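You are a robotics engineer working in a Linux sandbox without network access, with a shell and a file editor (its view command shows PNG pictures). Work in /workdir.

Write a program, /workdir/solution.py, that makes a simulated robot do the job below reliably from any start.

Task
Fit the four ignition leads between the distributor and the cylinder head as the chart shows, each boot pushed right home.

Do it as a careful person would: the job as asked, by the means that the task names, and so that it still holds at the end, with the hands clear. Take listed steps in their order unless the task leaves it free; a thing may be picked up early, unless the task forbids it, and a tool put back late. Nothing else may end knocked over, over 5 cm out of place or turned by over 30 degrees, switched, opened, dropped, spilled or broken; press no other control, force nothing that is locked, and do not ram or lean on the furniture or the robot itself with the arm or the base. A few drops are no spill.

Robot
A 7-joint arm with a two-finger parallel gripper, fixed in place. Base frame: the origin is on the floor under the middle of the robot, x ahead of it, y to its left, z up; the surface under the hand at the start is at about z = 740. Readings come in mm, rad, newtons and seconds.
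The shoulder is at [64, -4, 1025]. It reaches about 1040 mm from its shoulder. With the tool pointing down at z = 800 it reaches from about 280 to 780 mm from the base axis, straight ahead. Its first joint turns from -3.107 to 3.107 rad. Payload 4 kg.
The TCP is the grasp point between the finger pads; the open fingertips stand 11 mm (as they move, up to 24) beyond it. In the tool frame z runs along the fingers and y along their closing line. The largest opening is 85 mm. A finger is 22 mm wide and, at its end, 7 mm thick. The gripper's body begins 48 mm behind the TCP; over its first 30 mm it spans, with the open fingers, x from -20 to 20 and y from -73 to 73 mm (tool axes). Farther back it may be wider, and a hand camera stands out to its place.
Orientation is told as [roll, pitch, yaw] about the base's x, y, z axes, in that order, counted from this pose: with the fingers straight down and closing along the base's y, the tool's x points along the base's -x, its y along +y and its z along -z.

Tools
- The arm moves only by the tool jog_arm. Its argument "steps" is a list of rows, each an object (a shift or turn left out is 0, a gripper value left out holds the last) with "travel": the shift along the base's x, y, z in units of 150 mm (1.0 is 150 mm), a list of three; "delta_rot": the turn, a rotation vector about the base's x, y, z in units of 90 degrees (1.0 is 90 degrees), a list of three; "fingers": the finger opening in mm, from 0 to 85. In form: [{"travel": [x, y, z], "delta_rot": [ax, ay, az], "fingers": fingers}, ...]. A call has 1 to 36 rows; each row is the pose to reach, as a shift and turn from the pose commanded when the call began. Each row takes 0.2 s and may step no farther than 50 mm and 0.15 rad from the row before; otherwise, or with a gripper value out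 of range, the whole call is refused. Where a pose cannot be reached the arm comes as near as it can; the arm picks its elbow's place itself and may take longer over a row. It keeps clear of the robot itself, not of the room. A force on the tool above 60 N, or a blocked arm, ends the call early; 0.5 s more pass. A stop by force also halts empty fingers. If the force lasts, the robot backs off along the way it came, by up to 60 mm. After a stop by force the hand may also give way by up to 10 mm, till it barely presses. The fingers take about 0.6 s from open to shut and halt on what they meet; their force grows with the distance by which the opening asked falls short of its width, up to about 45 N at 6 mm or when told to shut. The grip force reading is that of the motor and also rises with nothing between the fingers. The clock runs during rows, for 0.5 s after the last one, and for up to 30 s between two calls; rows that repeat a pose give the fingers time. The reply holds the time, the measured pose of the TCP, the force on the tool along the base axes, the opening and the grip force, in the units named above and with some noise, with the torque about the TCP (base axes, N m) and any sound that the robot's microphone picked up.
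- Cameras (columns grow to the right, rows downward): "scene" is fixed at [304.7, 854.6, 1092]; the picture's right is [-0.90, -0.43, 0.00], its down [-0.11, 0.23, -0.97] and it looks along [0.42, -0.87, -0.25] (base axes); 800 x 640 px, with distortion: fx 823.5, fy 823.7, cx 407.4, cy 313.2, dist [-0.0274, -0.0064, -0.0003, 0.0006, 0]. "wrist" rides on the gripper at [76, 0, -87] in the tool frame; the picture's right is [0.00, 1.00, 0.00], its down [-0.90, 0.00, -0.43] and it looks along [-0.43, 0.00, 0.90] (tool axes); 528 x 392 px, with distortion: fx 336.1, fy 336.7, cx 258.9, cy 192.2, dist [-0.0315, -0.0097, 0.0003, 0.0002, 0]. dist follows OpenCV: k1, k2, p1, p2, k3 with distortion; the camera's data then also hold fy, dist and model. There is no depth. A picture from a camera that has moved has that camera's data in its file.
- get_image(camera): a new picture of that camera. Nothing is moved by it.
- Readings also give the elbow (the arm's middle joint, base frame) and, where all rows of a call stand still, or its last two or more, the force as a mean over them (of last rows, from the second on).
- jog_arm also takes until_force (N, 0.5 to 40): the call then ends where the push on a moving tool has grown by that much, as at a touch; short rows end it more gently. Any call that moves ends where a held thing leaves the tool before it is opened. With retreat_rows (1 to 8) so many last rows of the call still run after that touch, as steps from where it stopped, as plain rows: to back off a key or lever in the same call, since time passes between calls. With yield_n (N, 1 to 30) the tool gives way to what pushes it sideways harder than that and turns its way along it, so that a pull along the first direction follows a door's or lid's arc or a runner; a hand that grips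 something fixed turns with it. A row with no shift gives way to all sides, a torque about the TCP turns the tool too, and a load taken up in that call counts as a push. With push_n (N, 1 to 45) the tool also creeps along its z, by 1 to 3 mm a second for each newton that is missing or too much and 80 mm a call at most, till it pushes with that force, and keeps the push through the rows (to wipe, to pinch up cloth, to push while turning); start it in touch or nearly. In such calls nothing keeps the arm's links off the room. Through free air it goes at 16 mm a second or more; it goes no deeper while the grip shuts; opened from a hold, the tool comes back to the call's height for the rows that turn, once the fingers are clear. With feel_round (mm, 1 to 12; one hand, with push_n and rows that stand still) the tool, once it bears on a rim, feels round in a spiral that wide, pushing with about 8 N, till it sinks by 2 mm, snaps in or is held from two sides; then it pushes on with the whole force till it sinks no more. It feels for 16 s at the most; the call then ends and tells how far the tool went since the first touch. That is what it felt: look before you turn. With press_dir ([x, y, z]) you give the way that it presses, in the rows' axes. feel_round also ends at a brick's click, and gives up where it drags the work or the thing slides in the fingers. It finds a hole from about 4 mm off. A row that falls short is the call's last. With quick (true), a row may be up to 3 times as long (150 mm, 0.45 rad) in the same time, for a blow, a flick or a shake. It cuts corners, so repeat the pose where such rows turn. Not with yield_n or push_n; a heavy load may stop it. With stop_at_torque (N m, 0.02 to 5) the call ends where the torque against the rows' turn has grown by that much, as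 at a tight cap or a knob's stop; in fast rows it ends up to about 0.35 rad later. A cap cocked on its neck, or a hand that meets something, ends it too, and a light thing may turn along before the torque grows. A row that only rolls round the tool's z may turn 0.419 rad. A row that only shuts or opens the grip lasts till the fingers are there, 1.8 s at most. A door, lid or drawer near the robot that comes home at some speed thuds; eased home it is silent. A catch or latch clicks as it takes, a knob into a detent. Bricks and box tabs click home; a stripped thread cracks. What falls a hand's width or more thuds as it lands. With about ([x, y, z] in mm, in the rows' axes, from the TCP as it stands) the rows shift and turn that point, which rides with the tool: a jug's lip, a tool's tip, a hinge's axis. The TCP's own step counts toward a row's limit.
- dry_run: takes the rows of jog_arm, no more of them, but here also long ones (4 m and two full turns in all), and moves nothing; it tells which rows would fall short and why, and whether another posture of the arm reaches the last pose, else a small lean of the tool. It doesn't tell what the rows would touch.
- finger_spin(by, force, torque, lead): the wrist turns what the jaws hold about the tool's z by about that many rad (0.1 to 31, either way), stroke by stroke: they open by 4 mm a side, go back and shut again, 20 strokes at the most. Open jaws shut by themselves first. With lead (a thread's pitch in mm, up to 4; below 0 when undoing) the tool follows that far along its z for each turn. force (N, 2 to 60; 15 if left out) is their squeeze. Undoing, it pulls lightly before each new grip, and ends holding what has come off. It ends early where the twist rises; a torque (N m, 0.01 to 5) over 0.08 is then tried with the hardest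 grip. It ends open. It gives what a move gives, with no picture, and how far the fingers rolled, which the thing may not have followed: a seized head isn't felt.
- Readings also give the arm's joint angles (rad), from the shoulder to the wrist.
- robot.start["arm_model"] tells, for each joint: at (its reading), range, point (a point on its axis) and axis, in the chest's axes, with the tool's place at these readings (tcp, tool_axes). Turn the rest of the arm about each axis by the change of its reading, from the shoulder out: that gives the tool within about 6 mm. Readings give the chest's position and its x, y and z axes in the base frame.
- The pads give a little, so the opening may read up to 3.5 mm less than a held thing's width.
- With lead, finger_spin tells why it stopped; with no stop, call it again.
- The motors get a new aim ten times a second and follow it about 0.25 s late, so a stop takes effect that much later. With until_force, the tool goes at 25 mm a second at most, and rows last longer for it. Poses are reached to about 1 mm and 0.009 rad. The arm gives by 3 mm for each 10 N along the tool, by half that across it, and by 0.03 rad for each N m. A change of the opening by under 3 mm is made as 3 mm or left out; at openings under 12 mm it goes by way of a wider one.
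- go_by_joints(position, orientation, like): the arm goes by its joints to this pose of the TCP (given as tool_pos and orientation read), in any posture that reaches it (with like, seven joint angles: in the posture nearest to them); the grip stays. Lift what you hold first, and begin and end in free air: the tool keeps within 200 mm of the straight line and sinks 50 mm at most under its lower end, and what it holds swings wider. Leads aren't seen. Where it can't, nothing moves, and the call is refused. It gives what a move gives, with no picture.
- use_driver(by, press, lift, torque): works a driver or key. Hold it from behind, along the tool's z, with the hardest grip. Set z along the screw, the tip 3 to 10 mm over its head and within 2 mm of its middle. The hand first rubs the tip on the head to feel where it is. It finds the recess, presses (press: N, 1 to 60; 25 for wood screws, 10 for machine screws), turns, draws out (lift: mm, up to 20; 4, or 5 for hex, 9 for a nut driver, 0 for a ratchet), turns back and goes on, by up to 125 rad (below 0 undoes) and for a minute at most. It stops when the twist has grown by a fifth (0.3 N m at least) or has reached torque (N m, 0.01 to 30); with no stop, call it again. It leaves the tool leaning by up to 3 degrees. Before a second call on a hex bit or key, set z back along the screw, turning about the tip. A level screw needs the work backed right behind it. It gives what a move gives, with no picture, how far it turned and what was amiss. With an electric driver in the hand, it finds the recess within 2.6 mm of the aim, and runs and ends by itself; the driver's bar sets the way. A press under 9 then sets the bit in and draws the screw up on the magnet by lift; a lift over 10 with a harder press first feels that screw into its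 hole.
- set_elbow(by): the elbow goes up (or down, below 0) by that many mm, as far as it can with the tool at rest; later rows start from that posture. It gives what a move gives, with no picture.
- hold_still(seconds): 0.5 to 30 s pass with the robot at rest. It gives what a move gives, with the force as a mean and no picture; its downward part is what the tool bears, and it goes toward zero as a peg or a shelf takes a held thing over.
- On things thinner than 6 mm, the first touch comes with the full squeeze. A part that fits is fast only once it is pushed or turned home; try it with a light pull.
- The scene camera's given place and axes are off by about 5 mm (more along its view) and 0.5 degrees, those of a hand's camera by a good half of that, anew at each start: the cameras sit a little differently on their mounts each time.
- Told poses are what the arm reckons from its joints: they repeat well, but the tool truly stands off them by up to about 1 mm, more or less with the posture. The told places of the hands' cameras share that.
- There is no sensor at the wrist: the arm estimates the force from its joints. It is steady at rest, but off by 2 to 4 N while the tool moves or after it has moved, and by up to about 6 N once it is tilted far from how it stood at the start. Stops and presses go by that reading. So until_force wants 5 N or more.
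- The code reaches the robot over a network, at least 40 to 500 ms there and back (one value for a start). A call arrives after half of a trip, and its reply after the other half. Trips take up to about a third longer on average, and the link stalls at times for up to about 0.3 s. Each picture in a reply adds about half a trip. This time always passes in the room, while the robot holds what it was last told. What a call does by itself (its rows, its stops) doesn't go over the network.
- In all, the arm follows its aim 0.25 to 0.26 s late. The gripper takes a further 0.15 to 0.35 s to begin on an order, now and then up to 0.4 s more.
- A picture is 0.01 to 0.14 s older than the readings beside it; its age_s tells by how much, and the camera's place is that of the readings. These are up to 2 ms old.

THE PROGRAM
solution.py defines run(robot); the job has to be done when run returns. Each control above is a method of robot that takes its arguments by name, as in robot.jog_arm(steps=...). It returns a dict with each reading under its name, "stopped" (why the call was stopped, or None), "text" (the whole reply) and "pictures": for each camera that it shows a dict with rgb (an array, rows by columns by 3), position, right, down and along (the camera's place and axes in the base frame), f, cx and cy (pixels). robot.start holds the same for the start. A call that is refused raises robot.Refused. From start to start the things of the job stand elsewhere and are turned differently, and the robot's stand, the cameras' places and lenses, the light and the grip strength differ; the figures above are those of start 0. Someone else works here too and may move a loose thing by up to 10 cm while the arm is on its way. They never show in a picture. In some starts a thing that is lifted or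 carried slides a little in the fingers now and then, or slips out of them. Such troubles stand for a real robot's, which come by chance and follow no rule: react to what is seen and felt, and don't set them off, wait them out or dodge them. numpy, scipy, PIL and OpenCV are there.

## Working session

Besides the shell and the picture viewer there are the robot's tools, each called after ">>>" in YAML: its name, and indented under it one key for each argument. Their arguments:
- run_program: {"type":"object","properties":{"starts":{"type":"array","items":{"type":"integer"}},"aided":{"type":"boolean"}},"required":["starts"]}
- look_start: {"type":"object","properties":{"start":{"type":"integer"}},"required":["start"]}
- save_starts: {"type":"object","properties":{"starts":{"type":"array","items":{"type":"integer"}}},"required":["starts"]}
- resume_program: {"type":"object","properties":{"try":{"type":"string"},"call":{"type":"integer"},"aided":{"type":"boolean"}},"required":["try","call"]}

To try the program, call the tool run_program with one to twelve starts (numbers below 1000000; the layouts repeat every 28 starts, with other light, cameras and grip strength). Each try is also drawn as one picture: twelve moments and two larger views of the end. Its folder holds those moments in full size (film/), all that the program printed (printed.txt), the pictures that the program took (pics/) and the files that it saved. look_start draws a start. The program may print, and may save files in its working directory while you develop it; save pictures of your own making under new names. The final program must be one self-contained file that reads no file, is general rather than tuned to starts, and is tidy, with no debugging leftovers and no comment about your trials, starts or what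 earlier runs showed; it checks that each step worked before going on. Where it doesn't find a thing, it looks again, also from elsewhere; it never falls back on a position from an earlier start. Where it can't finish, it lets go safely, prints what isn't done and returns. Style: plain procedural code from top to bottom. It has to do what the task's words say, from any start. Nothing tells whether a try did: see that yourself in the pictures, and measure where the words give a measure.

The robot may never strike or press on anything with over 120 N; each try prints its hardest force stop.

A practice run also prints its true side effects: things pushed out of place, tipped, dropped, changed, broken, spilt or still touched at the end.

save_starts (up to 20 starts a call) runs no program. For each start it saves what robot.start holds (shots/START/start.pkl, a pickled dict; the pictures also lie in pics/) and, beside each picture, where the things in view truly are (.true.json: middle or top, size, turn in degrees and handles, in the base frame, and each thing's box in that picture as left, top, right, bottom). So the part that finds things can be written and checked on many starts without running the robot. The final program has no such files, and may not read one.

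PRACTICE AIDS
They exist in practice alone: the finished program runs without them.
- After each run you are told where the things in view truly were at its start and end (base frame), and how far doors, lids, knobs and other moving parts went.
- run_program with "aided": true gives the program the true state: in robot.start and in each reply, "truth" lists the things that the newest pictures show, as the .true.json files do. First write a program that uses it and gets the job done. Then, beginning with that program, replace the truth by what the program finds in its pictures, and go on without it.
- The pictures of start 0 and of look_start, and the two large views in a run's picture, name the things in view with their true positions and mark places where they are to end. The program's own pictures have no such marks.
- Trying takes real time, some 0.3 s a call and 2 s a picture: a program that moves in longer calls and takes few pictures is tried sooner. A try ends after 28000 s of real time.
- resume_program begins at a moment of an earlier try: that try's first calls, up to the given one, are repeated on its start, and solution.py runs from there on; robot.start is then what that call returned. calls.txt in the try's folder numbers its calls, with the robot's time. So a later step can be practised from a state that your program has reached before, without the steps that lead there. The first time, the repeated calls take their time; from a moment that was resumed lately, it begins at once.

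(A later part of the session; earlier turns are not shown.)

>>> run_program:
  starts: [328,356,252,253,254,255,256,257,258,259,260,261]

```text
start 328: the program ran to its end; ended at 3022 s after 1390 calls; force stops 0; side effects: none; picture: runs/038_start328/film.png
truly, at the start (base frame, mm): ignition lead middle [683.0, 235.0, 755.0]; ignition lead boot middle [539.0, 221.0, 747.0], turned 89.0 degrees; ignition lead boot middle [808.0, 214.0, 748.0], turned 76.0 degrees; ignition lead middle [648.0, 402.0, 744.0]; ignition lead boot middle [519.0, 366.0, 747.0], turned 95.0 degrees; ignition lead boot middle [782.0, 390.0, 747.0], turned 95.0 degrees; ignition lead middle [658.0, -68.0, 744.0]; ignition lead boot middle [534.0, -17.0, 747.0], turned 78.0 degrees; ignition lead middle [731.0, -234.0, 744.0]; ignition lead boot middle [596.0, -240.0, 747.0], turned 103.0 degrees; ignition lead boot middle [853.0, -179.0, 747.0], turned 103.0 degrees
truly, at the end (base frame, mm): ignition lead middle [635.0, 34.0, 854.0]; ignition lead boot middle [724.0, 8.0, 815.0], turned 128.0 degrees; ignition lead boot middle [567.0, 82.0, 809.0], turned -155.0 degrees; ignition lead middle [697.0, 164.0, 867.0]; ignition lead boot middle [724.0, 212.0, 815.0], turned -129.0 degrees; ignition lead boot middle [623.0, 138.0, 809.0], turned -38.0 degrees; ignition lead middle [642.0, 121.0, 863.0]; ignition lead boot middle [567.0, 138.0, 809.0], turned -7.0 degrees; ignition lead boot middle [724.0, 143.0, 815.0], turned -112.0 degrees; ignition lead middle [681.0, 98.0, 846.0]; ignition lead boot middle [623.0, 82.0, 809.0], turned 70.0 degrees; ignition lead boot middle [724.0, 76.0, 815.0], turned -89.0 degrees
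Lead A-1 is fitted.
Lead B-3 is fitted.
Lead C-4 is fitted.
Lead D-2 is fitted.

start 356: the program ran to its end; ended at 1386 s after 631 calls; force stops 0; side effects: none; picture: runs/038_start356/film.png
truly, at the start (base frame, mm): ignition lead middle [683.0, 235.0, 755.0]; ignition lead boot middle [539.0, 221.0, 747.0], turned 89.0 degrees; ignition lead middle [648.0, 402.0, 744.0]; ignition lead boot middle [519.0, 366.0, 747.0], turned 95.0 degrees; ignition lead boot middle [782.0, 391.0, 747.0], turned 95.0 degrees; ignition lead middle [658.0, -68.0, 744.0]; ignition lead boot middle [534.0, -17.0, 747.0], turned 78.0 degrees; ignition lead boot middle [792.0, -71.0, 747.0], turned 78.0 degrees; ignition lead middle [731.0, -234.0, 744.0]; ignition lead boot middle [596.0, -240.0, 747.0], turned 103.0 degrees; ignition lead boot middle [853.0, -179.0, 747.0], turned 103.0 degrees
truly, at the end (base frame, mm): ignition lead middle [635.0, 33.0, 869.0]; ignition lead boot middle [724.0, 8.0, 815.0], turned 140.0 degrees; ignition lead boot middle [567.0, 82.0, 809.0], turned -163.0 degrees; ignition lead middle [697.0, 164.0, 867.0]; ignition lead boot middle [724.0, 212.0, 815.0], turned -127.0 degrees; ignition lead boot middle [623.0, 138.0, 809.0], turned -38.0 degrees; ignition lead middle [641.0, 123.0, 861.0]; ignition lead boot middle [567.0, 138.0, 809.0], turned -7.0 degrees; ignition lead boot middle [724.0, 144.0, 815.0], turned -117.0 degrees; ignition lead middle [690.0, 102.0, 872.0]; ignition lead boot middle [623.0, 82.0, 809.0], turned 68.0 degrees; ignition lead boot middle [724.0, 76.0, 815.0], turned -104.0 degrees
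Lead A-1 is fitted.
Lead B-3 is fitted.
Lead C-4 is fitted.
Lead D-2 is fitted.

start 252: the program ran to its end; ended at 1058 s after 584 calls; force stops 0; side effects: none; picture: runs/038_start252/film.png
truly, at the start (base frame, mm): ignition lead middle [672.0, 276.0, 744.0]; ignition lead boot middle [544.0, 239.0, 747.0], turned 96.0 degrees; ignition lead boot middle [807.0, 265.0, 747.0], turned 96.0 degrees; ignition lead middle [631.0, 374.0, 744.0]; ignition lead boot middle [518.0, 302.0, 747.0], turned 112.0 degrees; ignition lead boot middle [762.0, 402.0, 747.0], turned 112.0 degrees; ignition lead middle [616.0, -157.0, 746.0]; ignition lead boot middle [548.0, -33.0, 747.0], turned 48.0 degrees; ignition lead boot middle [705.0, -267.0, 753.0], turned 40.0 degrees; ignition lead middle [650.0, -266.0, 744.0]; ignition lead boot middle [524.0, -219.0, 747.0], turned 80.0 degrees; ignition lead boot middle [784.0, -263.0, 747.0], turned 81.0 degrees
truly, at the end (base frame, mm): ignition lead middle [697.0, 115.0, 867.0]; ignition lead boot middle [724.0, 162.0, 815.0], turned -110.0 degrees; ignition lead boot middle [623.0, 88.0, 809.0], turned -53.0 degrees; ignition lead middle [637.0, -18.0, 863.0]; ignition lead boot middle [724.0, -42.0, 815.0], turned 56.0 degrees; ignition lead boot middle [567.0, 32.0, 809.0], turned 172.0 degrees; ignition lead middle [655.0, 108.0, 877.0]; ignition lead boot middle [724.0, 94.0, 815.0], turned 89.0 degrees; ignition lead boot middle [567.0, 88.0, 809.0], turned 97.0 degrees; ignition lead middle [675.0, 12.0, 844.0]; ignition lead boot middle [623.0, 32.0, 809.0], turned 52.0 degrees; ignition lead boot middle [724.0, 26.0, 815.0], turned -86.0 degrees
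Lead A-1 is fitted.
Lead B-3 is fitted.
Lead C-4 is fitted.
Lead D-2 is fitted.

start 253: the program ran to its end; ended at 1194 s after 619 calls; force stops 0; side effects: none; picture: runs/038_start253/film.png
truly, at the start (base frame, mm): ignition lead middle [643.0, 136.0, 749.0]; ignition lead boot middle [507.0, 155.0, 748.0], turned 71.0 degrees; ignition lead boot middle [759.0, 70.0, 748.0], turned 70.0 degrees; ignition lead middle [640.0, 313.0, 744.0]; ignition lead boot middle [508.0, 337.0, 747.0], turned 69.0 degrees; ignition lead boot middle [755.0, 243.0, 747.0], turned 69.0 degrees; ignition lead middle [618.0, -241.0, 744.0]; ignition lead boot middle [488.0, -205.0, 747.0], turned 85.0 degrees; ignition lead boot middle [751.0, -227.0, 747.0], turned 85.0 degrees; ignition lead middle [638.0, -366.0, 744.0]; ignition lead boot middle [507.0, -396.0, 747.0], turned 114.0 degrees; ignition lead boot middle [749.0, -290.0, 747.0], turned 114.0 degrees
truly, at the end (base frame, mm): ignition lead middle [590.0, -112.0, 869.0]; ignition lead boot middle [674.0, -142.0, 815.0], turned 57.0 degrees; ignition lead boot middle [517.0, -68.0, 809.0], turned -125.0 degrees; ignition lead middle [644.0, 12.0, 875.0]; ignition lead boot middle [674.0, 62.0, 815.0], turned -116.0 degrees; ignition lead boot middle [573.0, -12.0, 809.0], turned -39.0 degrees; ignition lead middle [590.0, -29.0, 865.0]; ignition lead boot middle [517.0, -12.0, 809.0], turned -37.0 degrees; ignition lead boot middle [674.0, -6.0, 815.0], turned -101.0 degrees; ignition lead middle [634.0, -48.0, 851.0]; ignition lead boot middle [573.0, -68.0, 809.0], turned 54.0 degrees; ignition lead boot middle [674.0, -74.0, 815.0], turned -121.0 degrees
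Lead A-1 is fitted.
Lead B-3 is fitted.
Lead C-4 is fitted.
Lead D-2 is fitted.

start 254: the program ran to its end; ended at 1098 s after 577 calls; force stops 0; side effects: none; picture: runs/038_start254/film.png
truly, at the start (base frame, mm): ignition lead middle [647.0, 172.0, 747.0]; ignition lead boot middle [513.0, 170.0, 748.0], turned 72.0 degrees; ignition lead boot middle [775.0, 127.0, 747.0], turned 80.0 degrees; ignition lead middle [637.0, 185.0, 744.0]; ignition lead boot middle [523.0, 116.0, 747.0], turned 111.0 degrees; ignition lead boot middle [770.0, 210.0, 747.0], turned 111.0 degrees; ignition lead middle [650.0, -214.0, 744.0]; ignition lead boot middle [510.0, -217.0, 747.0], turned 102.0 degrees; ignition lead boot middle [768.0, -160.0, 747.0], turned 103.0 degrees; ignition lead middle [647.0, -338.0, 744.0]; ignition lead boot middle [513.0, -357.0, 747.0], turned 108.0 degrees; ignition lead boot middle [764.0, -273.0, 747.0], turned 108.0 degrees
truly, at the end (base frame, mm): ignition lead middle [601.0, 42.0, 871.0]; ignition lead boot middle [573.0, -12.0, 809.0], turned 82.0 degrees; ignition lead boot middle [674.0, 62.0, 815.0], turned 151.0 degrees; ignition lead middle [593.0, -112.0, 870.0]; ignition lead boot middle [674.0, -142.0, 815.0], turned 53.0 degrees; ignition lead boot middle [517.0, -68.0, 809.0], turned -127.0 degrees; ignition lead middle [616.0, -99.0, 857.0]; ignition lead boot middle [573.0, -68.0, 809.0], turned 51.0 degrees; ignition lead boot middle [674.0, -74.0, 815.0], turned -116.0 degrees; ignition lead middle [590.0, -29.0, 864.0]; ignition lead boot middle [517.0, -12.0, 809.0], turned -37.0 degrees; ignition lead boot middle [674.0, -6.0, 815.0], turned -105.0 degrees
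Lead A-1 is fitted.
Lead B-3 is fitted.
Lead C-4 is fitted.
Lead D-2 is fitted.

start 255: the program ran to its end; ended at 1275 s after 750 calls; force stops 0; side effects: none; picture: runs/038_start255/film.png
truly, at the start (base frame, mm): ignition lead middle [633.0, 202.0, 755.0]; ignition lead boot middle [492.0, 193.0, 747.0], turned 84.0 degrees; ignition lead boot middle [758.0, 168.0, 748.0], turned 80.0 degrees; ignition lead middle [655.0, 364.0, 744.0]; ignition lead boot middle [524.0, 334.0, 747.0], turned 93.0 degrees; ignition lead boot middle [788.0, 346.0, 747.0], turned 93.0 degrees; ignition lead middle [654.0, -178.0, 744.0]; ignition lead boot middle [520.0, -171.0, 747.0], turned 98.0 degrees; ignition lead boot middle [781.0, -136.0, 747.0], turned 98.0 degrees; ignition lead middle [619.0, -266.0, 744.0]; ignition lead boot middle [485.0, -281.0, 747.0], turned 107.0 degrees; ignition lead boot middle [737.0, -203.0, 747.0], turned 107.0 degrees
truly, at the end (base frame, mm): ignition lead middle [584.0, -19.0, 868.0]; ignition lead boot middle [674.0, -42.0, 815.0], turned 117.0 degrees; ignition lead boot middle [517.0, 32.0, 809.0], turned -163.0 degrees; ignition lead middle [647.0, 114.0, 863.0]; ignition lead boot middle [674.0, 162.0, 815.0], turned -101.0 degrees; ignition lead boot middle [573.0, 88.0, 809.0], turned -39.0 degrees; ignition lead middle [637.0, 57.0, 869.0]; ignition lead boot middle [573.0, 32.0, 809.0], turned 69.0 degrees; ignition lead boot middle [674.0, 26.0, 815.0], turned -127.0 degrees; ignition lead middle [599.0, 110.0, 869.0]; ignition lead boot middle [674.0, 94.0, 815.0], turned 159.0 degrees; ignition lead boot middle [517.0, 88.0, 809.0], turned 98.0 degrees
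Lead A-1 is fitted.
Lead B-3 is fitted.
Lead C-4 is fitted.
Lead D-2 is fitted.

start 256: the program ran to its end; ended at 1033 s after 587 calls; force stops 0; side effects: none; picture: runs/038_start256/film.png
truly, at the start (base frame, mm): ignition lead middle [677.0, 111.0, 750.0]; ignition lead boot middle [545.0, 77.0, 748.0], turned 95.0 degrees; ignition lead boot middle [809.0, 103.0, 748.0], turned 96.0 degrees; ignition lead middle [628.0, 270.0, 744.0]; ignition lead boot middle [505.0, 217.0, 747.0], turned 103.0 degrees; ignition lead boot middle [762.0, 276.0, 747.0], turned 103.0 degrees; ignition lead middle [640.0, -245.0, 744.0]; ignition lead boot middle [508.0, -219.0, 747.0], turned 89.0 degrees; ignition lead boot middle [772.0, -222.0, 747.0], turned 89.0 degrees; ignition lead middle [704.0, -381.0, 744.0]; ignition lead boot middle [570.0, -365.0, 747.0], turned 93.0 degrees; ignition lead boot middle [834.0, -349.0, 747.0], turned 93.0 degrees
truly, at the end (base frame, mm): ignition lead middle [639.0, -108.0, 868.0]; ignition lead boot middle [724.0, -142.0, 815.0], turned 57.0 degrees; ignition lead boot middle [567.0, -68.0, 809.0], turned -124.0 degrees; ignition lead middle [697.0, 13.0, 863.0]; ignition lead boot middle [724.0, 62.0, 815.0], turned -129.0 degrees; ignition lead boot middle [623.0, -12.0, 809.0], turned -53.0 degrees; ignition lead middle [676.0, -80.0, 842.0]; ignition lead boot middle [623.0, -68.0, 809.0], turned 52.0 degrees; ignition lead boot middle [724.0, -74.0, 815.0], turned -114.0 degrees; ignition lead middle [649.0, 10.0, 869.0]; ignition lead boot middle [724.0, -6.0, 815.0], turned 159.0 degrees; ignition lead boot middle [567.0, -12.0, 809.0], turned 98.0 degrees
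Lead A-1 is fitted.
Lead B-3 is fitted.
Lead C-4 is fitted.
Lead D-2 is fitted.

start 257: the program ran to its end; ended at 1164 s after 662 calls; force stops 0; side effects: none; picture: runs/038_start257/film.png
truly, at the start (base frame, mm): ignition lead middle [705.0, 94.0, 753.0]; ignition lead boot middle [568.0, 111.0, 747.0], turned 73.0 degrees; ignition lead boot middle [820.0, 33.0, 747.0], turned 72.0 degrees; ignition lead middle [677.0, 280.0, 744.0]; ignition lead boot middle [543.0, 280.0, 747.0], turned 79.0 degrees; ignition lead boot middle [802.0, 232.0, 747.0], turned 79.0 degrees; ignition lead middle [689.0, -270.0, 744.0]; ignition lead boot middle [558.0, -239.0, 747.0], turned 87.0 degrees; ignition lead boot middle [822.0, -252.0, 747.0], turned 87.0 degrees; ignition lead middle [688.0, -392.0, 744.0]; ignition lead boot middle [560.0, -349.0, 747.0], turned 82.0 degrees; ignition lead boot middle [822.0, -386.0, 747.0], turned 82.0 degrees
truly, at the end (base frame, mm): ignition lead middle [641.0, -117.0, 868.0]; ignition lead boot middle [724.0, -143.0, 815.0], turned 20.0 degrees; ignition lead boot middle [567.0, -68.0, 809.0], turned -152.0 degrees; ignition lead middle [698.0, 14.0, 864.0]; ignition lead boot middle [724.0, 62.0, 815.0], turned -100.0 degrees; ignition lead boot middle [623.0, -12.0, 809.0], turned -53.0 degrees; ignition lead middle [649.0, 10.0, 869.0]; ignition lead boot middle [724.0, -6.0, 815.0], turned 161.0 degrees; ignition lead boot middle [567.0, -12.0, 809.0], turned 98.0 degrees; ignition lead middle [666.0, -94.0, 861.0]; ignition lead boot middle [623.0, -68.0, 809.0], turned 35.0 degrees; ignition lead boot middle [724.0, -74.0, 815.0], turned -119.0 degrees
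Lead A-1 is fitted.
Lead B-3 is fitted.
Lead C-4 is fitted.
Lead D-2 is fitted.

start 258: the program ran to its end; ended at 1213 s after 636 calls; force stops 0; side effects: none; picture: runs/038_start258/film.png
truly, at the start (base frame, mm): ignition lead middle [636.0, 282.0, 744.0]; ignition lead boot middle [513.0, 229.0, 747.0], turned 103.0 degrees; ignition lead boot middle [771.0, 288.0, 747.0], turned 103.0 degrees; ignition lead middle [698.0, 406.0, 744.0]; ignition lead boot middle [565.0, 420.0, 747.0], turned 73.0 degrees; ignition lead boot middle [818.0, 345.0, 747.0], turned 73.0 degrees; ignition lead middle [671.0, -96.0, 744.0]; ignition lead boot middle [550.0, -35.0, 747.0], turned 74.0 degrees; ignition lead boot middle [804.0, -109.0, 747.0], turned 74.0 degrees; ignition lead middle [684.0, -195.0, 744.0]; ignition lead boot middle [552.0, -169.0, 747.0], turned 90.0 degrees; ignition lead boot middle [816.0, -171.0, 747.0], turned 90.0 degrees
truly, at the end (base frame, mm): ignition lead middle [639.0, 33.0, 869.0]; ignition lead boot middle [724.0, 8.0, 815.0], turned 73.0 degrees; ignition lead boot middle [567.0, 82.0, 809.0], turned -142.0 degrees; ignition lead middle [696.0, 164.0, 867.0]; ignition lead boot middle [724.0, 212.0, 815.0], turned -127.0 degrees; ignition lead boot middle [623.0, 138.0, 809.0], turned -39.0 degrees; ignition lead middle [641.0, 122.0, 862.0]; ignition lead boot middle [567.0, 138.0, 809.0], turned -7.0 degrees; ignition lead boot middle [724.0, 144.0, 815.0], turned -112.0 degrees; ignition lead middle [686.0, 105.0, 861.0]; ignition lead boot middle [623.0, 82.0, 809.0], turned 68.0 degrees; ignition lead boot middle [724.0, 76.0, 815.0], turned -105.0 degrees
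Lead A-1 is fitted.
Lead B-3 is fitted.
Lead C-4 is fitted.
Lead D-2 is fitted.

start 259: the program ran to its end; ended at 1014 s after 579 calls; force stops 0; side effects: none; picture: runs/038_start259/film.png
truly, at the start (base frame, mm): ignition lead middle [639.0, 319.0, 744.0]; ignition lead boot middle [520.0, 258.0, 747.0], turned 107.0 degrees; ignition lead boot middle [773.0, 334.0, 747.0], turned 107.0 degrees; ignition lead middle [627.0, 412.0, 744.0]; ignition lead boot middle [494.0, 396.0, 747.0], turned 86.0 degrees; ignition lead boot middle [757.0, 380.0, 747.0], turned 86.0 degrees; ignition lead middle [656.0, -108.0, 744.0]; ignition lead boot middle [524.0, -80.0, 747.0], turned 89.0 degrees; ignition lead boot middle [788.0, -86.0, 747.0], turned 89.0 degrees; ignition lead middle [713.0, -213.0, 744.0]; ignition lead boot middle [578.0, -204.0, 747.0], turned 97.0 degrees; ignition lead boot middle [840.0, -172.0, 747.0], turned 97.0 degrees
truly, at the end (base frame, mm): ignition lead middle [696.0, 163.0, 863.0]; ignition lead boot middle [724.0, 212.0, 815.0], turned -134.0 degrees; ignition lead boot middle [623.0, 138.0, 809.0], turned -53.0 degrees; ignition lead middle [637.0, 32.0, 865.0]; ignition lead boot middle [724.0, 8.0, 815.0], turned 72.0 degrees; ignition lead boot middle [567.0, 82.0, 809.0], turned -173.0 degrees; ignition lead middle [685.0, 109.0, 869.0]; ignition lead boot middle [623.0, 82.0, 809.0], turned 68.0 degrees; ignition lead boot middle [724.0, 76.0, 815.0], turned -105.0 degrees; ignition lead middle [650.0, 160.0, 869.0]; ignition lead boot middle [724.0, 144.0, 815.0], turned 158.0 degrees; ignition lead boot middle [567.0, 138.0, 809.0], turned 98.0 degrees
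Lead A-1 is fitted.
Lead B-3 is fitted.
Lead C-4 is fitted.
Lead D-2 is fitted.

start 260: the program ran to its end; ended at 1060 s after 588 calls; force stops 0; side effects: none; picture: runs/038_start260/film.png
truly, at the start (base frame, mm): ignition lead middle [657.0, 261.0, 744.0]; ignition lead boot middle [525.0, 235.0, 747.0], turned 91.0 degrees; ignition lead boot middle [789.0, 238.0, 747.0], turned 91.0 degrees; ignition lead middle [680.0, 329.0, 744.0]; ignition lead boot middle [550.0, 295.0, 747.0], turned 94.0 degrees; ignition lead boot middle [814.0, 316.0, 747.0], turned 94.0 degrees; ignition lead middle [672.0, -173.0, 744.0]; ignition lead boot middle [543.0, -137.0, 747.0], turned 85.0 degrees; ignition lead boot middle [806.0, -159.0, 747.0], turned 85.0 degrees; ignition lead middle [707.0, -292.0, 744.0]; ignition lead boot middle [573.0, -297.0, 747.0], turned 103.0 degrees; ignition lead boot middle [830.0, -238.0, 747.0], turned 103.0 degrees
truly, at the end (base frame, mm): ignition lead middle [696.0, 64.0, 865.0]; ignition lead boot middle [724.0, 112.0, 815.0], turned -127.0 degrees; ignition lead boot middle [623.0, 38.0, 809.0], turned -53.0 degrees; ignition lead middle [640.0, -65.0, 865.0]; ignition lead boot middle [724.0, -92.0, 815.0], turned 59.0 degrees; ignition lead boot middle [567.0, -18.0, 809.0], turned -142.0 degrees; ignition lead middle [639.0, 22.0, 862.0]; ignition lead boot middle [567.0, 38.0, 809.0], turned -37.0 degrees; ignition lead boot middle [724.0, 44.0, 815.0], turned -114.0 degrees; ignition lead middle [683.0, -3.0, 844.0]; ignition lead boot middle [623.0, -18.0, 809.0], turned 53.0 degrees; ignition lead boot middle [724.0, -24.0, 815.0], turned -123.0 degrees
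Lead A-1 is fitted.
Lead B-3 is fitted.
Lead C-4 is fitted.
Lead D-2 is fitted.

start 261: the program ran to its end; ended at 1096 s after 614 calls; force stops 0; side effects: none; picture: runs/038_start261/film.png
truly, at the start (base frame, mm): ignition lead middle [659.0, 188.0, 744.0]; ignition lead boot middle [540.0, 128.0, 747.0], turned 106.0 degrees; ignition lead boot middle [793.0, 202.0, 747.0], turned 106.0 degrees; ignition lead middle [645.0, 276.0, 744.0]; ignition lead boot middle [515.0, 243.0, 747.0], turned 94.0 degrees; ignition lead boot middle [779.0, 260.0, 747.0], turned 94.0 degrees; ignition lead middle [675.0, -238.0, 744.0]; ignition lead boot middle [545.0, -203.0, 747.0], turned 86.0 degrees; ignition lead boot middle [808.0, -224.0, 747.0], turned 85.0 degrees; ignition lead middle [699.0, -343.0, 744.0]; ignition lead boot middle [564.0, -344.0, 747.0], turned 101.0 degrees; ignition lead boot middle [823.0, -294.0, 747.0], turned 101.0 degrees
truly, at the end (base frame, mm): ignition lead middle [651.0, 92.0, 871.0]; ignition lead boot middle [623.0, 38.0, 809.0], turned 67.0 degrees; ignition lead boot middle [724.0, 112.0, 815.0], turned 163.0 degrees; ignition lead middle [641.0, -64.0, 866.0]; ignition lead boot middle [724.0, -92.0, 815.0], turned 55.0 degrees; ignition lead boot middle [567.0, -18.0, 809.0], turned -142.0 degrees; ignition lead middle [640.0, 22.0, 865.0]; ignition lead boot middle [567.0, 38.0, 809.0], turned -37.0 degrees; ignition lead boot middle [724.0, 44.0, 815.0], turned -104.0 degrees; ignition lead middle [682.0, -5.0, 843.0]; ignition lead boot middle [623.0, -18.0, 809.0], turned 53.0 degrees; ignition lead boot middle [724.0, -24.0, 815.0], turned -121.0 degrees
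Lead A-1 is fitted.
Lead B-3 is fitted.
Lead C-4 is fitted.
Lead D-2 is fitted.
```

View /workdir/runs/038_start328/film.png

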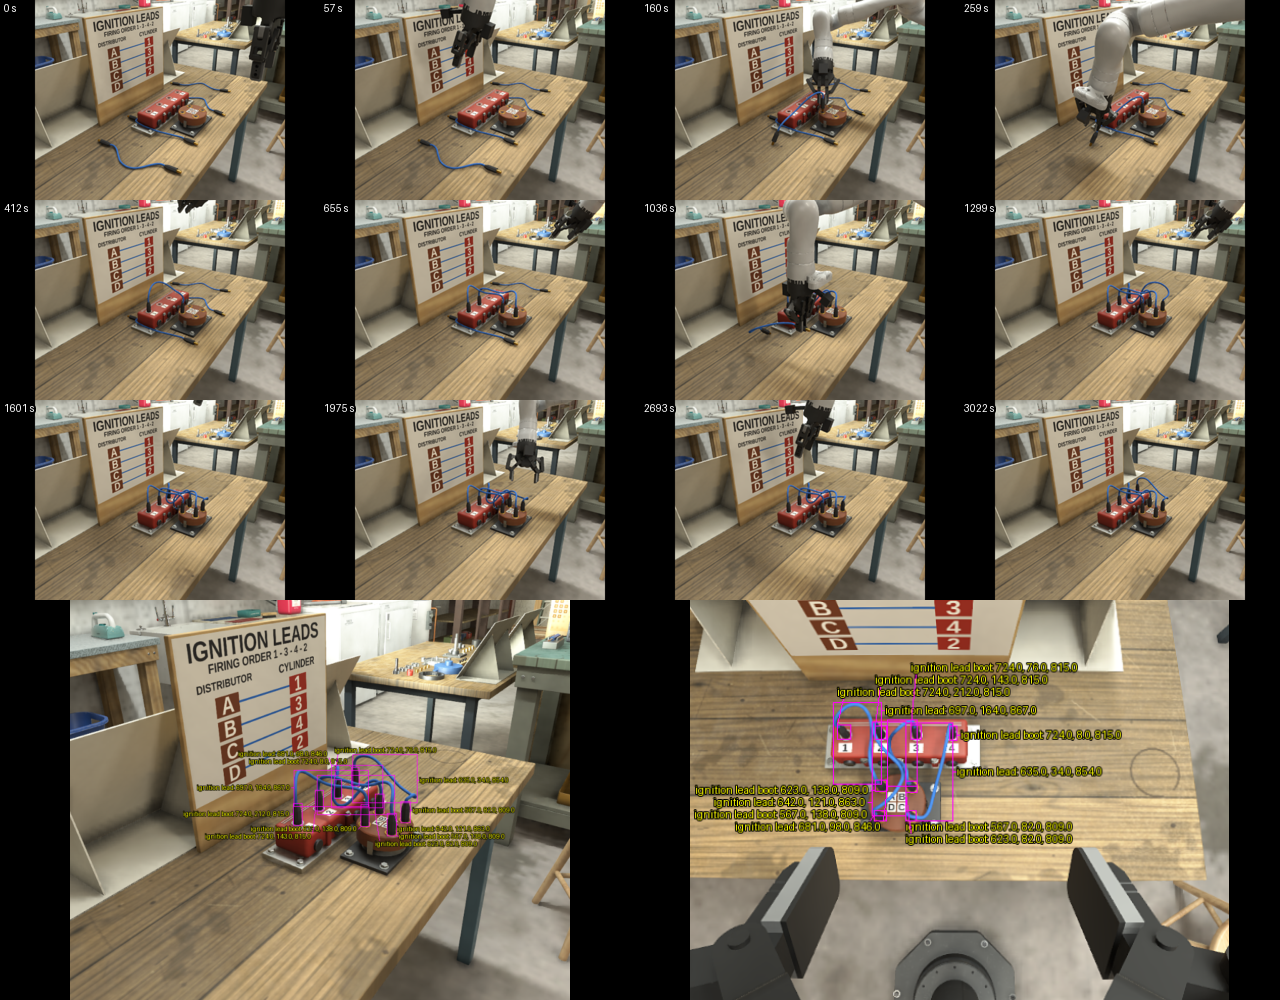

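```bash
cd /workdir && ls runs/038_start328 runs/038_start328/pics | head -20; ls runs/038_start328/pics | wc -l; python3 - <<'E'
import re
L=[l.split() for l in open('/workdir/runs/038_start328/calls.txt')]
out=[];prev=None;n=0
ab={'jog_arm':'j','get_image':'I','hold_still':'h','go_by_joints':'G','dry_run':'d'}
s=''
for i,l in enumerate(L):
    if i%100==0: s+='\n%4s %7s '%(l[0],l[1])
    s+=ab.get(l[3],'?')
print(s)
E
```

```text
runs/038_start328:
calls.txt
film
film.png
pics
printed.txt
solution.py

runs/038_start328/pics:
000_scene.json
000_scene.png
000_wrist.json
000_wrist.png
004_wrist.json
004_wrist.png
008_wrist.json
008_wrist.png
012_wrist.json
012_wrist.png
016_wrist.json
606

   1     7.6 GhIGhIGhIGhIGhIGhIGhIGhIGhIGhIGhIGhIGhIGhIGGGGhIjGjhIjjjhIjjhIjjjjjjjjjjjjjjjjjjjjjjjhIjjGjGhIGhIGhI
 101   230.7 GhIGhIGhIGhIjGjhIjjjhIjhIjjjjjjjjjjjjjjjjjjjjjjjjhIjjGjGhIGhIGhIGhIGhIGhIGhIGhIGhIjGGGGGGGjhIjjjhIjj
 201   461.0 hIjjjjjjjjjjjjjjjjjjjjhIjjGjGhIGhIGhIGhIGhIGGhIGhIjGjhIjjjhIjhIjjjjjjjjjjjjjjjjjjjjjjjjjjjjhIjjGjGhI
 301   658.3 GhIGhIGhIGhIGhIGhIGGGGhIGhIjGGGjGGGjhIjjjhIjjhIjjjjjjjjjjjjjjjjjjjjhIjjGjGGhIGhIGhIGhIGhIGhIGhIjGjhI
 401   883.8 jjjhIjhIjjjjjjjjjjjjjjjjjjjjjjjjhIjjGjGhIGhIGhIGhIGhIGhIGhIjGjjjjjjjjhIjjGjGhIGhIGhIGhIGhIGhIGhIGGGh
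 501  1118.1 IGGGhIjGjhIjjjhIjjjhIjjjjjjjjjjjjjjjjjjjjjjjjjjhIjjGjGGhIGhIGhIGhIGhIGGhIGhIGhIGhIGGGhIGhIGhIGGhIGhI
 601  1364.1 GhIGhIGhIGhIGhIGGhIGhIGhIGhIGhIGhIGhIGGGhIGGGhIjGGGjhIjjhIjjGjGhIGhIGhIGhIGhIGhIGhIGGhIGhIGhIGhIGhIG
 701  1568.8 hIGhIGGhIGhIGhIGGGhIGGGhIGhIGhIGGhIGhIGhIGhIGhIGhIGhIGhIGGhIjGGGGGjhIjhIjjGjGGGGhIGhIGhIGGGhIGGGhIGh
 801  1789.8 IGhIGhIGhIGhIGhIGhIGGhIGhIGhIGhIGhIGhIGhIGGhIGhIGhIGGGhIGGGhIGhIGhIGGhIGhIGhIGhIGhIGhIGhIGGhIGGGGGhI
 901  1995.8 jGGGGGGGGjhIjjjhIjjjjjjjjhIjjjjjjjjjjjjjjjjjjjjjhIjjGjGGGGhIGGGhIGjGhIGhIGhIGGhIGhIGhIGhIGhIGhIGhIGG
1001  2224.3 hIGhIGhIGhIGhIGhIGhIGGhIGhIGhIGhIGhIGhIGhIGhIGGGGhIjGjhIjjjhIjjjjjjjhIjjjjjjjjjjjjjjjjjjjjjjjhIjjGjG
1101  2436.3 GhIGhIGhIGhIGhIGGhIGhIGhIGhIGhIGhIGhIGGhIGhIGhIGhIGhIGhIGhIGhIGhIGhIGhIGhIGGhIGhIGhIGhIGhIGhIGhIGGhI
1201  2632.1 GhIGhIGhIGhIGhIGhIGGhIGhIGhIGhIGhIGhIGhIGGGhIGGGGhIjGGjhIjjjhIjjjjjjjhIjjjjjjjjjjjjjjjjjjjjjjjhIjjGj
1301  2852.2 GhIGhIGhIGhIGhIGhIGGGhIjGjhIjjjhIjhIjjjjjjjjjjjjjjjjjjjjjjjjhIjjGjGhIGhIGhIGhIGhIGhIGhIG
```

```bash
cd /workdir && ls runs/038_start328/pics/*.png | sed 's/.*\///; s/_wrist.png//' | tr '\n' ' '; ls runs/038_start328/film; ls w
```

```text
000_scene.png 000 004 008 012 016 020 024 028 032 036 040 044 048 052 056 064 070 076 082 1016 1026 1031 1037 1040 1043 1047 1050 1054 1057 1060 1063 1066 1070 1073 1076 1079 1082 1085 1088 1092 1095 1098 1101 1104 1107 1110 1114 111 1120 1125 1130 1139 1164 1173 1176 1179 1182 1185 1189 1192 1195 1198 119 1201 1204 1207 1211 1214 1217 1220 1223 1226 1229 122 1232 1236 1239 1242 1245 1249 1252 1255 1258 1261 1264 1267 126 1271 1274 1277 1280 1283 1286 1289 1293 1296 1299 129 1302 1306 1309 1312 1317 1323 1329 132 1334 1343 1369 136 1376 1379 1382 1385 1388 1391 1396 139 1401 1406 1409 1435 1442 1446 1449 1452 1455 1458 145 1461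 150 154 182 190 193 197 200 203 206 210 213 216 229 234 239 262 270 273 276 279 283 287 291 296 301 305 336 344 347 350 353 356 359 362 369 372 385 390 395 417 426 429 432 435 438 441 445 450 455 458 485 492 495 499 502 505 508 511 524 531 534 537 540 543 547 550 555 560 565 570 576 605 613 616 619 622 626 630 633 636 639 644 647 650 654 657 660 664 667 670 673 677 680 683 686 689 692 695 701 706 713 717 724 727 730 733 737 740 743 747 750 753 756 759 762 765 769 772 775 781 786 789 792 796 799 802 805 808 811 814 817 822 831 834 844 847 850 855 861 864 867 870 873 876 879 882 886 889 892 895 898 901 904 909 912 915 920 925 928 931 935 938 941 944 947 950 953 958 965 977 982 993 00_0s.png
01_57s.png
02_160s.png
03_259s.png
04_412s.png
05_655s.png
06_1036s.png
07_1299s.png
08_1601s.png
09_1975s.png
10_2693s.png
11_3022s.png
a.png
arm.py
b.png
base.py
cal.py
cmp.py
droop.pkl
droop.py
droop2.py
droop3.py
drop.py
e1.py
e2.py
e3.py
e4.py
e5.py
e6.py
fix.py
hand.py
ikdata.pkl
keep
lg.sh
lint.py
m.py
mont.py
o.py
o1.txt
o2.txt
off.py
pc.py
peek.py
pf.py
r1.py
r2.py
r3.py
r4.py
r5.py
r6.py
raw.py
reg.py
reg_new.txt
reg_old.txt
sc0.png
sc1.png
sc2.png
sc3.png
sc4.png
see.py
sm.py
sv.py
t.py
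t1.py
t10.py
t11.py
t12.py
t13.py
t14.py
t15.py
t16.py
t2.py
t20.py
t21.py
t22.py
t23.py
t24.py
t25.py
t26.py
t27.py
t28.py
t3.py
t4.py
t5.py
t6.py
t7.py
t8.py
t9.py
tl.py
tr.py
wr0.png
wr1.png
wr2.png
x1.py
x2.py
x3.py
x4.py
```

```bash
cd /workdir && cat s/4plan.py
```

```text
# ---------------------------------------------------------------- planning a grip and its way to a socket

def make_hold(slant, flipped, bite):
    """A boot in the tool frame, `slant` degrees off the fingers, whose corners reach `bite` past its axis.

    The hand leans off the boot toward `out`. The camera is on the pin's side, or on the cable's if `flipped`.
    """
    s, c = np.sin(np.radians(slant)), np.cos(np.radians(slant))
    mirror = np.array([-1 if flipped else 1, 1, 1])
    d, out = np.array([s, 0, c]) * mirror, np.array([c, 0, -s]) * mirror
    return {'at': (11 * s + 24 * c + 3.5) * d + (bite - 11 * c - 24 * s) * out, 'd': d, 'out': out,
            'back': unit(out - UP), 'kind': (slant, flipped, bite)}


def carrying(hold, at, R):
    """The pose with the tool's axes R that has the held boot at `at`."""
    return at - R @ hold['at'], R


def hold_pose(hold, at, d, out):
    """The tool's pose that puts the held boot at `at`, pointing along `d`, with the hand leaning toward `out`."""
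    def axes(d, out):
        side = unit(np.cross(d, out))
        return np.stack([d, side, np.cross(d, side)], 1)
    return carrying(hold, at, axes(d, out) @ axes(hold['d'], hold['out']).T)


def backed(pose, hold, distance, lift=0.0):
    """The pose with the fingers drawn off the boot."""
    return pose[0] + distance * pose[1] @ hold['back'] + lift * UP, pose[1]


def stance_costs(poses, hold, width, balls):
    """For poses at a boot: the cost of what the open hand meets there and on its way off; infinite if barred."""
    p, R = stacked(poses)
    cost = np.where(within_reach(p, R), 0.0, np.inf)
    for distance, lift, weight in ((0, 0, 1.0), (15, 0, 0.4), (30, 0, 0.3), (45, 0, 0.3), (45, 35, 0.3), (45, 70, 0.3)):
        ok = np.isfinite(cost)
        if ok.any():
            there = backed((p[ok], R[ok]), hold, distance, lift)
            cost[ok] += np.where(hand_room(*there, width) > 0, weight * touch_cost(*there, width, balls), np.inf)
    return cost


def own_cable_costs(poses, hold, width, cable):
    """For poses at a boot: the cost of meeting its cable there or, which would shift the boot, on the way in."""
    balls = np.column_stack([cable, np.tile((2.0, 0.3), (len(cable), 1))])
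    return sum(weight * touch_cost(*backed(stacked(poses), hold, distance), width, balls, jaws=False)
               for distance, weight in ((0, 1), (15, 2), (30, 3), (45, 2)))


def grips_on(boot, kinds, bites, balls):
    """The ways to grip a boot, each with its cost; `kinds` lists (slant, flipped, cost) and `bites` (bite, cost)."""
    at, d = boot['at'], boot['d']
    top = unit(UP - d[2] * d + 1e-6 * across(d)[0])
    grips = []
    for slant, flipped, dislike in kinds:
        for bite, shallow in bites:
            hold = make_hold(slant, flipped, bite)
            poses = [hold_pose(hold, at, d, turned(d * np.radians(roll)) @ top) for roll in range(-180, 180, 20)]
            for width, narrow in ((AJAR, 0.0), (NARROW, 0.8)):
                costs = stance_costs(poses, hold, width, balls) + own_cable_costs(poses, hold, width, boot['cable'])
                grips += [{'boot': boot, 'hold': hold, 'pose': pose, 'width': width,
                           'cost': cost + dislike + shallow + narrow + repeat_cost(pose)}
                          for pose, cost in zip(poses, costs) if np.isfinite(cost)]
                poses = [pose for pose, cost in zip(poses, costs) if cost > 0.8]
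                if not poses:
                    break
    return grips


def repeat_cost(pose):
    """The cost of gripping where, and as, a grip has just failed."""
    return sum(1.5 + 1.5 * (length(turn_of(R @ pose[1].T)) < 0.3)
               for p, R in filter(None, S['misses']) if length(p - pose[0]) < 30)


def righting(grip):
    """The turn that points the gripped boot down, and the bearing toward which the hand then leans."""
    swing = turn_onto(grip['boot']['d'], -UP)
    return swing, bearing(turned(swing) @ grip['pose'][1] @ grip['hold']['out'])


def curl(boot):
    """The side toward which a loose boot's cable bows out; shorter than 1 where that isn't clear."""
    side = across(boot['d'])[0]
    return side * np.clip((boot['cable'] - boot['at']).mean(0) @ side / 16, -1, 1)


def hang_doubt(boot):
    """How unsure it is, from 0 to 1, which way the lead will hang from this boot."""
    return 0.7 if boot['socket'] else 1 - length(curl(boot))


def droop_bearing(grip):
    """The bearing toward which the cable will hang once the boot is righted: off the hand, toward its own curl."""
    boot = grip['boot']
    if boot['socket']:
        return bearing(boot['cable'][-1] - boot['at'])
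    return bearing(turned(righting(grip)[0]) @ (0.8 * curl(boot) - 0.6 * UP))


def free_side(name):
    """The side (1 is left) where a socket's lead rests between its two fittings; leads go in from left to right."""
    return 1 if '1' in (name, S['partner'][name]) else -1


def landing_spots(name, balls):
    """Places on the bench, beside the engine, for the free end of the lead in a socket, and their costs."""
    angles = np.arange(55, 121, 5)
    spots = S['sockets'][name] + 205 * np.array([heading(S['yaw'] + free_side(name) * angle) for angle in angles])
    spots[:, 2] = BENCH_Z
    room = length(spots[:, None, :2] - balls[:, :2]).min(1, initial=99)
    walls = np.min([solid_gap(spots + 35 * heading(a) + 10 * UP) for a in range(0, 360, 45)], 0) < 9
    return spots, ((angles - 80) / 40) ** 2 + 1.5 * ramp(room, 45, 10) + 3 * walls


def first_end_options(grip, name, lean, landing):
    """For a lead that is loose at both ends: (cost, turn about the vertical, where to be as the free end lands)."""
    about = wrap(lean - grip['lean'])
    droop = grip['droop'] + about
    spots, costs = landing
    costs = costs + (wrap(bearing(spots - S['sockets'][name]) - droop) / 45) ** 2
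    if grip['boot']['socket']:
        # A lead that is laid anew has to come to lie differently.
        costs = costs + 2 * ramp(abs(about), 40, 15)
    best = np.argmin(costs)
    margin = 90 * hang_doubt(grip['boot']) * heading(S['yaw'] + 90 * free_side(name))
    return [(costs[best] + abs(turn) / 600, turn, spots[best] + margin - 152 * heading(droop))
            for turn in (about, about - 360 * np.sign(about)) if abs(turn) < 290]


def lifting_stops(boot, side):
    """The places through which a boot rises till its lead hangs free; higher to cross the engine to `side`."""
    over = (boot['at'] + boot['cable'].mean(0)) / 2
    top = np.r_[over[:2], BENCH_Z + (300 if on_side(over) * side > 0 else 420)]
    return boot['at'] + 30 * UP, boot['at'] + 90 * UP + 0.3 * (over - boot['at']), top


def first_end_way(grip, name, about, out):
    """Lifts the lead clear, turns it, and comes down so that its free end trails away from the socket."""
    hold, R, socket = grip['hold'], grip['pose'][1], S['sockets'][name]
    swing = righting(grip)[0]
    steep = min(np.linspace(0, 1, 11), key=lambda share: (turned(share * swing) @ R)[2, 2])
    lift = lifting_stops(grip['boot'], free_side(name))
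    stops = [(at, share, 0) for at, share in zip(lift, (0, 0, steep))] + [(np.r_[out[:2], lift[-1][2]], steep, about)]
    stops += [(np.r_[out[:2], BENCH_Z + height], 1, about) for height in (270, 125)]
    stops += [(socket + height * UP, 1, about) for height in (45, HOVER)]
    way = [carrying(hold, at, spin(turn) @ turned(share * swing) @ R) for at, share, turn in stops]
    return way[:2] + [drawn_in(*pose) for pose in way[2:5]] + way[5:]


def second_end_options(grip, name, lean):
    """For a lead that is fitted at one end: (cost, turn about the vertical, swing about the fitted end).

    The hand leans away from the fitted end all the way, so that the cable can't ride over a finger's knuckle.
    """
    root = grip['boot']['mate']['at']
    start, end = bearing(grip['boot']['at'] - root), bearing(S['sockets'][name] - root)
    before, after, sweep = wrap(grip['lean'] - start), wrap(lean - end), wrap(end - start)
    twist = after - before - sweep
    cost = (before / 70) ** 2 + (twist / 300) ** 2 + ramp(abs(after), 55, 100) + 6 * ramp(abs(after), 100, 130)
    across_leads = ramp(sweep * free_side(name), 20, 50) * any(map(is_fitted, S['boots']))
    return [(cost + 12 * across_leads, sweep + after - before, sweep)]


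def second_end_way(grip, name, about, sweep, height, radius, beyond):
    """Swings the boot round the lead's fitted end, at a height and radius, to above its socket."""
    boot, hold, R = grip['boot'], grip['hold'], grip['pose'][1]
    root, socket, swing = boot['mate']['at'], S['sockets'][name], righting(grip)[0]
    marks = (0, 0.3, 0.75, 1)
    radii = (length((boot['at'] - root)[:2]), radius, radius, length((socket - root)[:2]))
    heights = (boot['at'][2] + 20, socket[2] + height, socket[2] + height, socket[2] + 35)
    bearings = bearing(boot['at'] - root) + np.array([0, 0.1 * sweep, sweep + np.sign(sweep) * beyond, sweep])
    way = []
    for s in (0, 0.15, 0.3, 0.41, 0.52, 0.64, 0.75, 0.88, 1):
        at = root + np.interp(s, marks, radii) * heading(np.interp(s, marks, bearings))
        at[2] = np.interp(s, marks, heights)
        A = spin(about * ramp(s, 0.1, 0.8)) @ turned(swing * ramp(s, 0, 0.9)) @ R
        way.append(carrying(hold, at, A))
    return way + [carrying(hold, socket + HOVER * UP, A)]


def carry_cost(grip, way, balls):
    """The cost of what the hand and its boot meet along a way; infinite if it is solid or the cable too short."""
    hold, mate = grip['hold'], grip['boot']['mate']
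    p, R = stacked(between(way, 12, 0.15))
    boot = p[:, None] + (hold['at'] + np.arange(10, -41, -10)[:, None] * hold['d']) @ R.transpose(0, 2, 1)
    taut = 0
    if mate is not None and mate['socket']:
        chord = boot[:, -1] - tail(mate)
        bends = np.arccos(np.clip([unit(chord) @ UP, (unit(chord) * (R @ hold['d'])).sum(1)], -1, 1))
        needed = length(chord) + 20 * (bends - np.sin(bends)).sum(0)
        if needed.max() > max(CABLE - 15, needed[0] + 3):
            return np.inf
        taut = ramp(needed[len(needed) // 4:].max(), CABLE - 50, CABLE - 15)
    # The boot may begin against a wall, so the room that is asked for grows along the way.
    gone = ramp(np.arange(len(p)), 0, 5)
    if (solid_gap(boot).min(1) - 5 * gone)[:-3].min() < 5 or (hand_room(p[::2], R[::2], SHUT) < 3 * gone[::2]).any():
        return np.inf
    gap = length(boot[:, :, None] - balls[:, :3]).min(1) - balls[:, 3]
    return taut + 0.3 * (touch_cost(p, R, SHUT, balls).sum() + (ramp(gap, 18, 6) @ balls[:, 4]).sum())


def best_way(grip, name, about, swing, balls):
    """The cheapest way for a gripped boot to above a socket, and its cost."""
    mate = grip['boot']['mate']
    if mate is None or not mate['socket']:
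        way = first_end_way(grip, name, about, swing)
        return way, carry_cost(grip, way, balls)
    best = (None, np.inf)
    # Low ways come first: they push a fitted cable aside, where a high one may come down inside its loop.
    for extra, *shape in ((0, 45, 150, 0), (0.1, 35, 155, 0), (0.2, 45, 130, 0), (0.5, 70, 130, 0), (1.2, 100, 130, 0),
                          (1.5, 125, 130, 0), (3, 125, 100, 15), (3, 150, 100, 15), (3, 170, 75, 25)):
        if best[1] > extra + 0.1:
            way = second_end_way(grip, name, about, swing, *shape)
            cost = carry_cost(grip, way, balls) + extra
            if cost < best[1]:
                best = (way, cost)
    return best


def pinned_cost(boot):
    """The cost of lifting a lead that has another lying over it."""
    above = clutter(S['boots'], both_ends(boot))[:, None, :3] - boot['cable']
    return 2.0 * ((length(above[..., :2]) < 5) & (above[..., 2] > 1)).any()


def lifting_cost(boot, name):
    """The cost of lifting a lead by this boot: it may be pinned, have to cross the engine, or hang unforeseeably."""
    return pinned_cost(boot) + 1.5 * (on_side(boot['at']) * free_side(name) < 0) + 2 * hang_doubt(boot)


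def plan_fit(boots, name, limit):
    """The cheapest plan (grip, way, starting posture) to take one of the boots to a socket; None if over `limit`."""
    steep = [(25, False, 0.1), (35, False, 0.0), (45, False, 0.0), (55, False, 0.3), (65, False, 0.6)]
    leans = np.arange(0, 360, 15) + S['yaw']
    options = []
    for boot in boots:
        second = boot['mate'] is not None and boot['mate']['socket']
        balls = clutter(S['boots'], [boot] if second else both_ends(boot))
        awkward = 0 if second else lifting_cost(boot, name)
        landing, at_socket = landing_spots(name, balls), {}
        kinds = steep if boot['socket'] else steep + [(75, True, 0.5), (90, True, 1.0)]
        for grip in grips_on(boot, kinds, ((11.0, 0.0), (5.8, 0.4), (4.5, 1.5)), clutter(S['boots'], [boot])):
            hold = grip['hold']
            grip.update(lean=righting(grip)[1], droop=droop_bearing(grip))
            if hold['kind'] not in at_socket:
                poses = [hold_pose(hold, S['sockets'][name], -UP, heading(lean)) for lean in leans]
                at_socket[hold['kind']] = stance_costs(poses, hold, AJAR, balls)
            for lean, cost in zip(leans, at_socket[hold['kind']] + grip['cost'] + awkward):
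                if cost < limit:
                    turns = (second_end_options(grip, name, lean) if second
                             else first_end_options(grip, name, lean, landing))
                    options += [(cost + more, about, swing, grip, balls) for more, about, swing in turns]
    options.sort(key=lambda option: option[0])
    plan, tried = None, {}
    for cost, about, swing, grip, balls in options:
        if cost > limit or sum(tried.values()) > (40 if plan else 250):
            break
        if tried.get(id(grip), 0) >= 8:
            continue
        tried[id(grip)] = tried.get(id(grip), 0) + 1
        way, meeting = best_way(grip, name, about, swing, balls)
        if cost + meeting > limit:
            continue
        hold, home = grip['hold'], (way[-1][0] - HOVER * UP, way[-1][1])
        before, after = (backed(pose, hold, 45, 35) for pose in (grip['pose'], home))
        posture, strain = way_cost([before, grip['pose']] + way + [home, after])
        if cost + meeting + strain < limit:
            plan = dict(grip, way=way, posture=posture, cost=cost + meeting + strain)
            plan['info'] = 'kind %s w %d grip %.2f static %.2f carry %.2f strain %.2f about %.0f swing %s lean %.0f' % (hold['kind'], grip['width'], grip['cost'], cost, meeting, strain, about, np.round(swing), (righting(grip)[1] + about) % 360)  #D
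            limit = plan['cost'] - 0.15
    log('plan', name, len(options), sum(tried.values()), plan and (plan['info'], plan['boot']['at'], plan['posture']))  #D
    return plan


def laying_way(grip, strip, ahead):
    """Lifts a loose lead clear and lays it along the bench at `strip`, the gripped end ahead (1) or behind (-1)."""
    boot, hold, R = grip['boot'], grip['hold'], grip['pose'][1]
    A = spin(S['yaw'] + 90 - 90 * ahead - bearing(boot['d'])) @ R
    stops = ((200, 300), (200, 235), (30, 70), (0, 12 + 30 * abs(boot['d'][2])))
    way = [carrying(hold, at, R) for at in lifting_stops(boot, strip)]
    way += [carrying(hold, on_bench(75 + ahead * (150 - back) * grip['endward'], strip, z), A) for back, z in stops]
    return way[:2] + [drawn_in(*pose) for pose in way[2:5]] + way[5:]


def plan_shift(boots):
    """The cheapest plan to take a loose lead by a boot or its cable and lay it out beside the engine; or None."""
    kinds = [(slant, flipped, 0.0) for slant in (70, 90) for flipped in (False, True)]
    options = []
    for boot in boots:
        line = np.concatenate([boot['at'] - np.outer(np.arange(0, BOOT, 5), boot['d']), boot['cable']])
        line[:, 2] = np.where(np.abs(line[:, 2] - BENCH_Z) < 6, BENCH_Z + 3, line[:, 2])
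        balls = clutter(S['boots'], both_ends(boot))
        strips = {}
        for strip in (-310, -240, 240, 310):
            spots = np.linspace(on_bench(-90, strip), on_bench(240, strip), 12)
            room = length(spots[:, None, :2] - balls[:, :2]).min(initial=99)
            strips[strip] = 3 * ramp(room, 60, 15) + abs(strip - on_side(boot['at'])) / 200 + pinned_cost(boot)
        for i in [3] + list(range(12, min(len(line) - 2, 34), 4)):
            d = unit(line[i - 2] - line[i + 2])
            bites = ((11.0, 0.0), (5.8, 0.3)) if i == 3 else ((8.0, 0.6), (2.0, 1.2))
            for grip in grips_on(dict(boot, at=line[i] + 14.5 * d, d=d), kinds, bites, balls):
                grip['endward'] = 1 - i / 36
                for ahead in (1, -1):
                    turn = abs(wrap(S['yaw'] + 90 - 90 * ahead - bearing(d)))
                    options += [(grip['cost'] + i / 20 + turn / 120 + cost, strip, ahead, grip, balls)
                                for strip, cost in strips.items()]
    options.sort(key=lambda option: option[0])
    plan, limit = None, 25
    for cost, strip, ahead, grip, balls in options[:150]:
        if cost < limit:
            way = laying_way(grip, strip, ahead)
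            cost += carry_cost(grip, way, balls)
        if cost < limit:
            posture, strain = way_cost([backed(grip['pose'], grip['hold'], 45, 35), grip['pose']] + way)
            if cost + strain < limit:
                plan, limit = dict(grip, way=way, posture=posture), cost + strain - 0.3
                plan['info'] = (grip['hold']['kind'], grip['endward'], grip['cost'], cost, strain, strip, ahead)  #D
    log('shift plan', len(options), plan and (plan['info'], plan['boot']['at'], plan['posture']))  #D
    return plan
```

```bash
cd /workdir && cat w/mont.py; python3 - <<'E'
import cv2,numpy as np
ids=[695,701,713,717,724,727,730,769,775,781,822,831,834,1016,1031,1037,1040,1164,1173,1176]
ims=[]
for i in ids:
    im=cv2.imread('/workdir/runs/038_start328/pics/%03d_wrist.png'%i)
    im=cv2.resize(im,(396,294)); cv2.putText(im,str(i),(5,25),0,0.8,(0,255,255),2); ims.append(im)
cv2.imwrite('/workdir/w/a.png',np.vstack([np.hstack(ims[i:i+4]) for i in range(0,20,4)]))
E
```

```text
import sys,cv2,numpy as np,glob,os
# mont.py out cols scale files...
out,cols,sc=sys.argv[1],int(sys.argv[2]),float(sys.argv[3])
fs=sys.argv[4:]
ims=[]
for f in fs:
    crop=None
    if '@' in f: f,c=f.split('@'); crop=[int(a) for a in c.split(',')]
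    im=cv2.imread(f)
    if crop: im=im[crop[1]:crop[3],crop[0]:crop[2]]
    if not ims: W,H=int(im.shape[1]*sc),int(im.shape[0]*sc)
    im=cv2.resize(im,(W,H),interpolation=cv2.INTER_AREA if sc<1 else cv2.INTER_CUBIC)
    cv2.putText(im,os.path.basename(f)[:-4],(4,16),0,.5,(0,255,255),1)
    ims.append(im)
while len(ims)%cols: ims.append(np.zeros_like(ims[0]))
cv2.imwrite(out,np.vstack([np.hstack(ims[k:k+cols]) for k in range(0,len(ims),cols)]))
```

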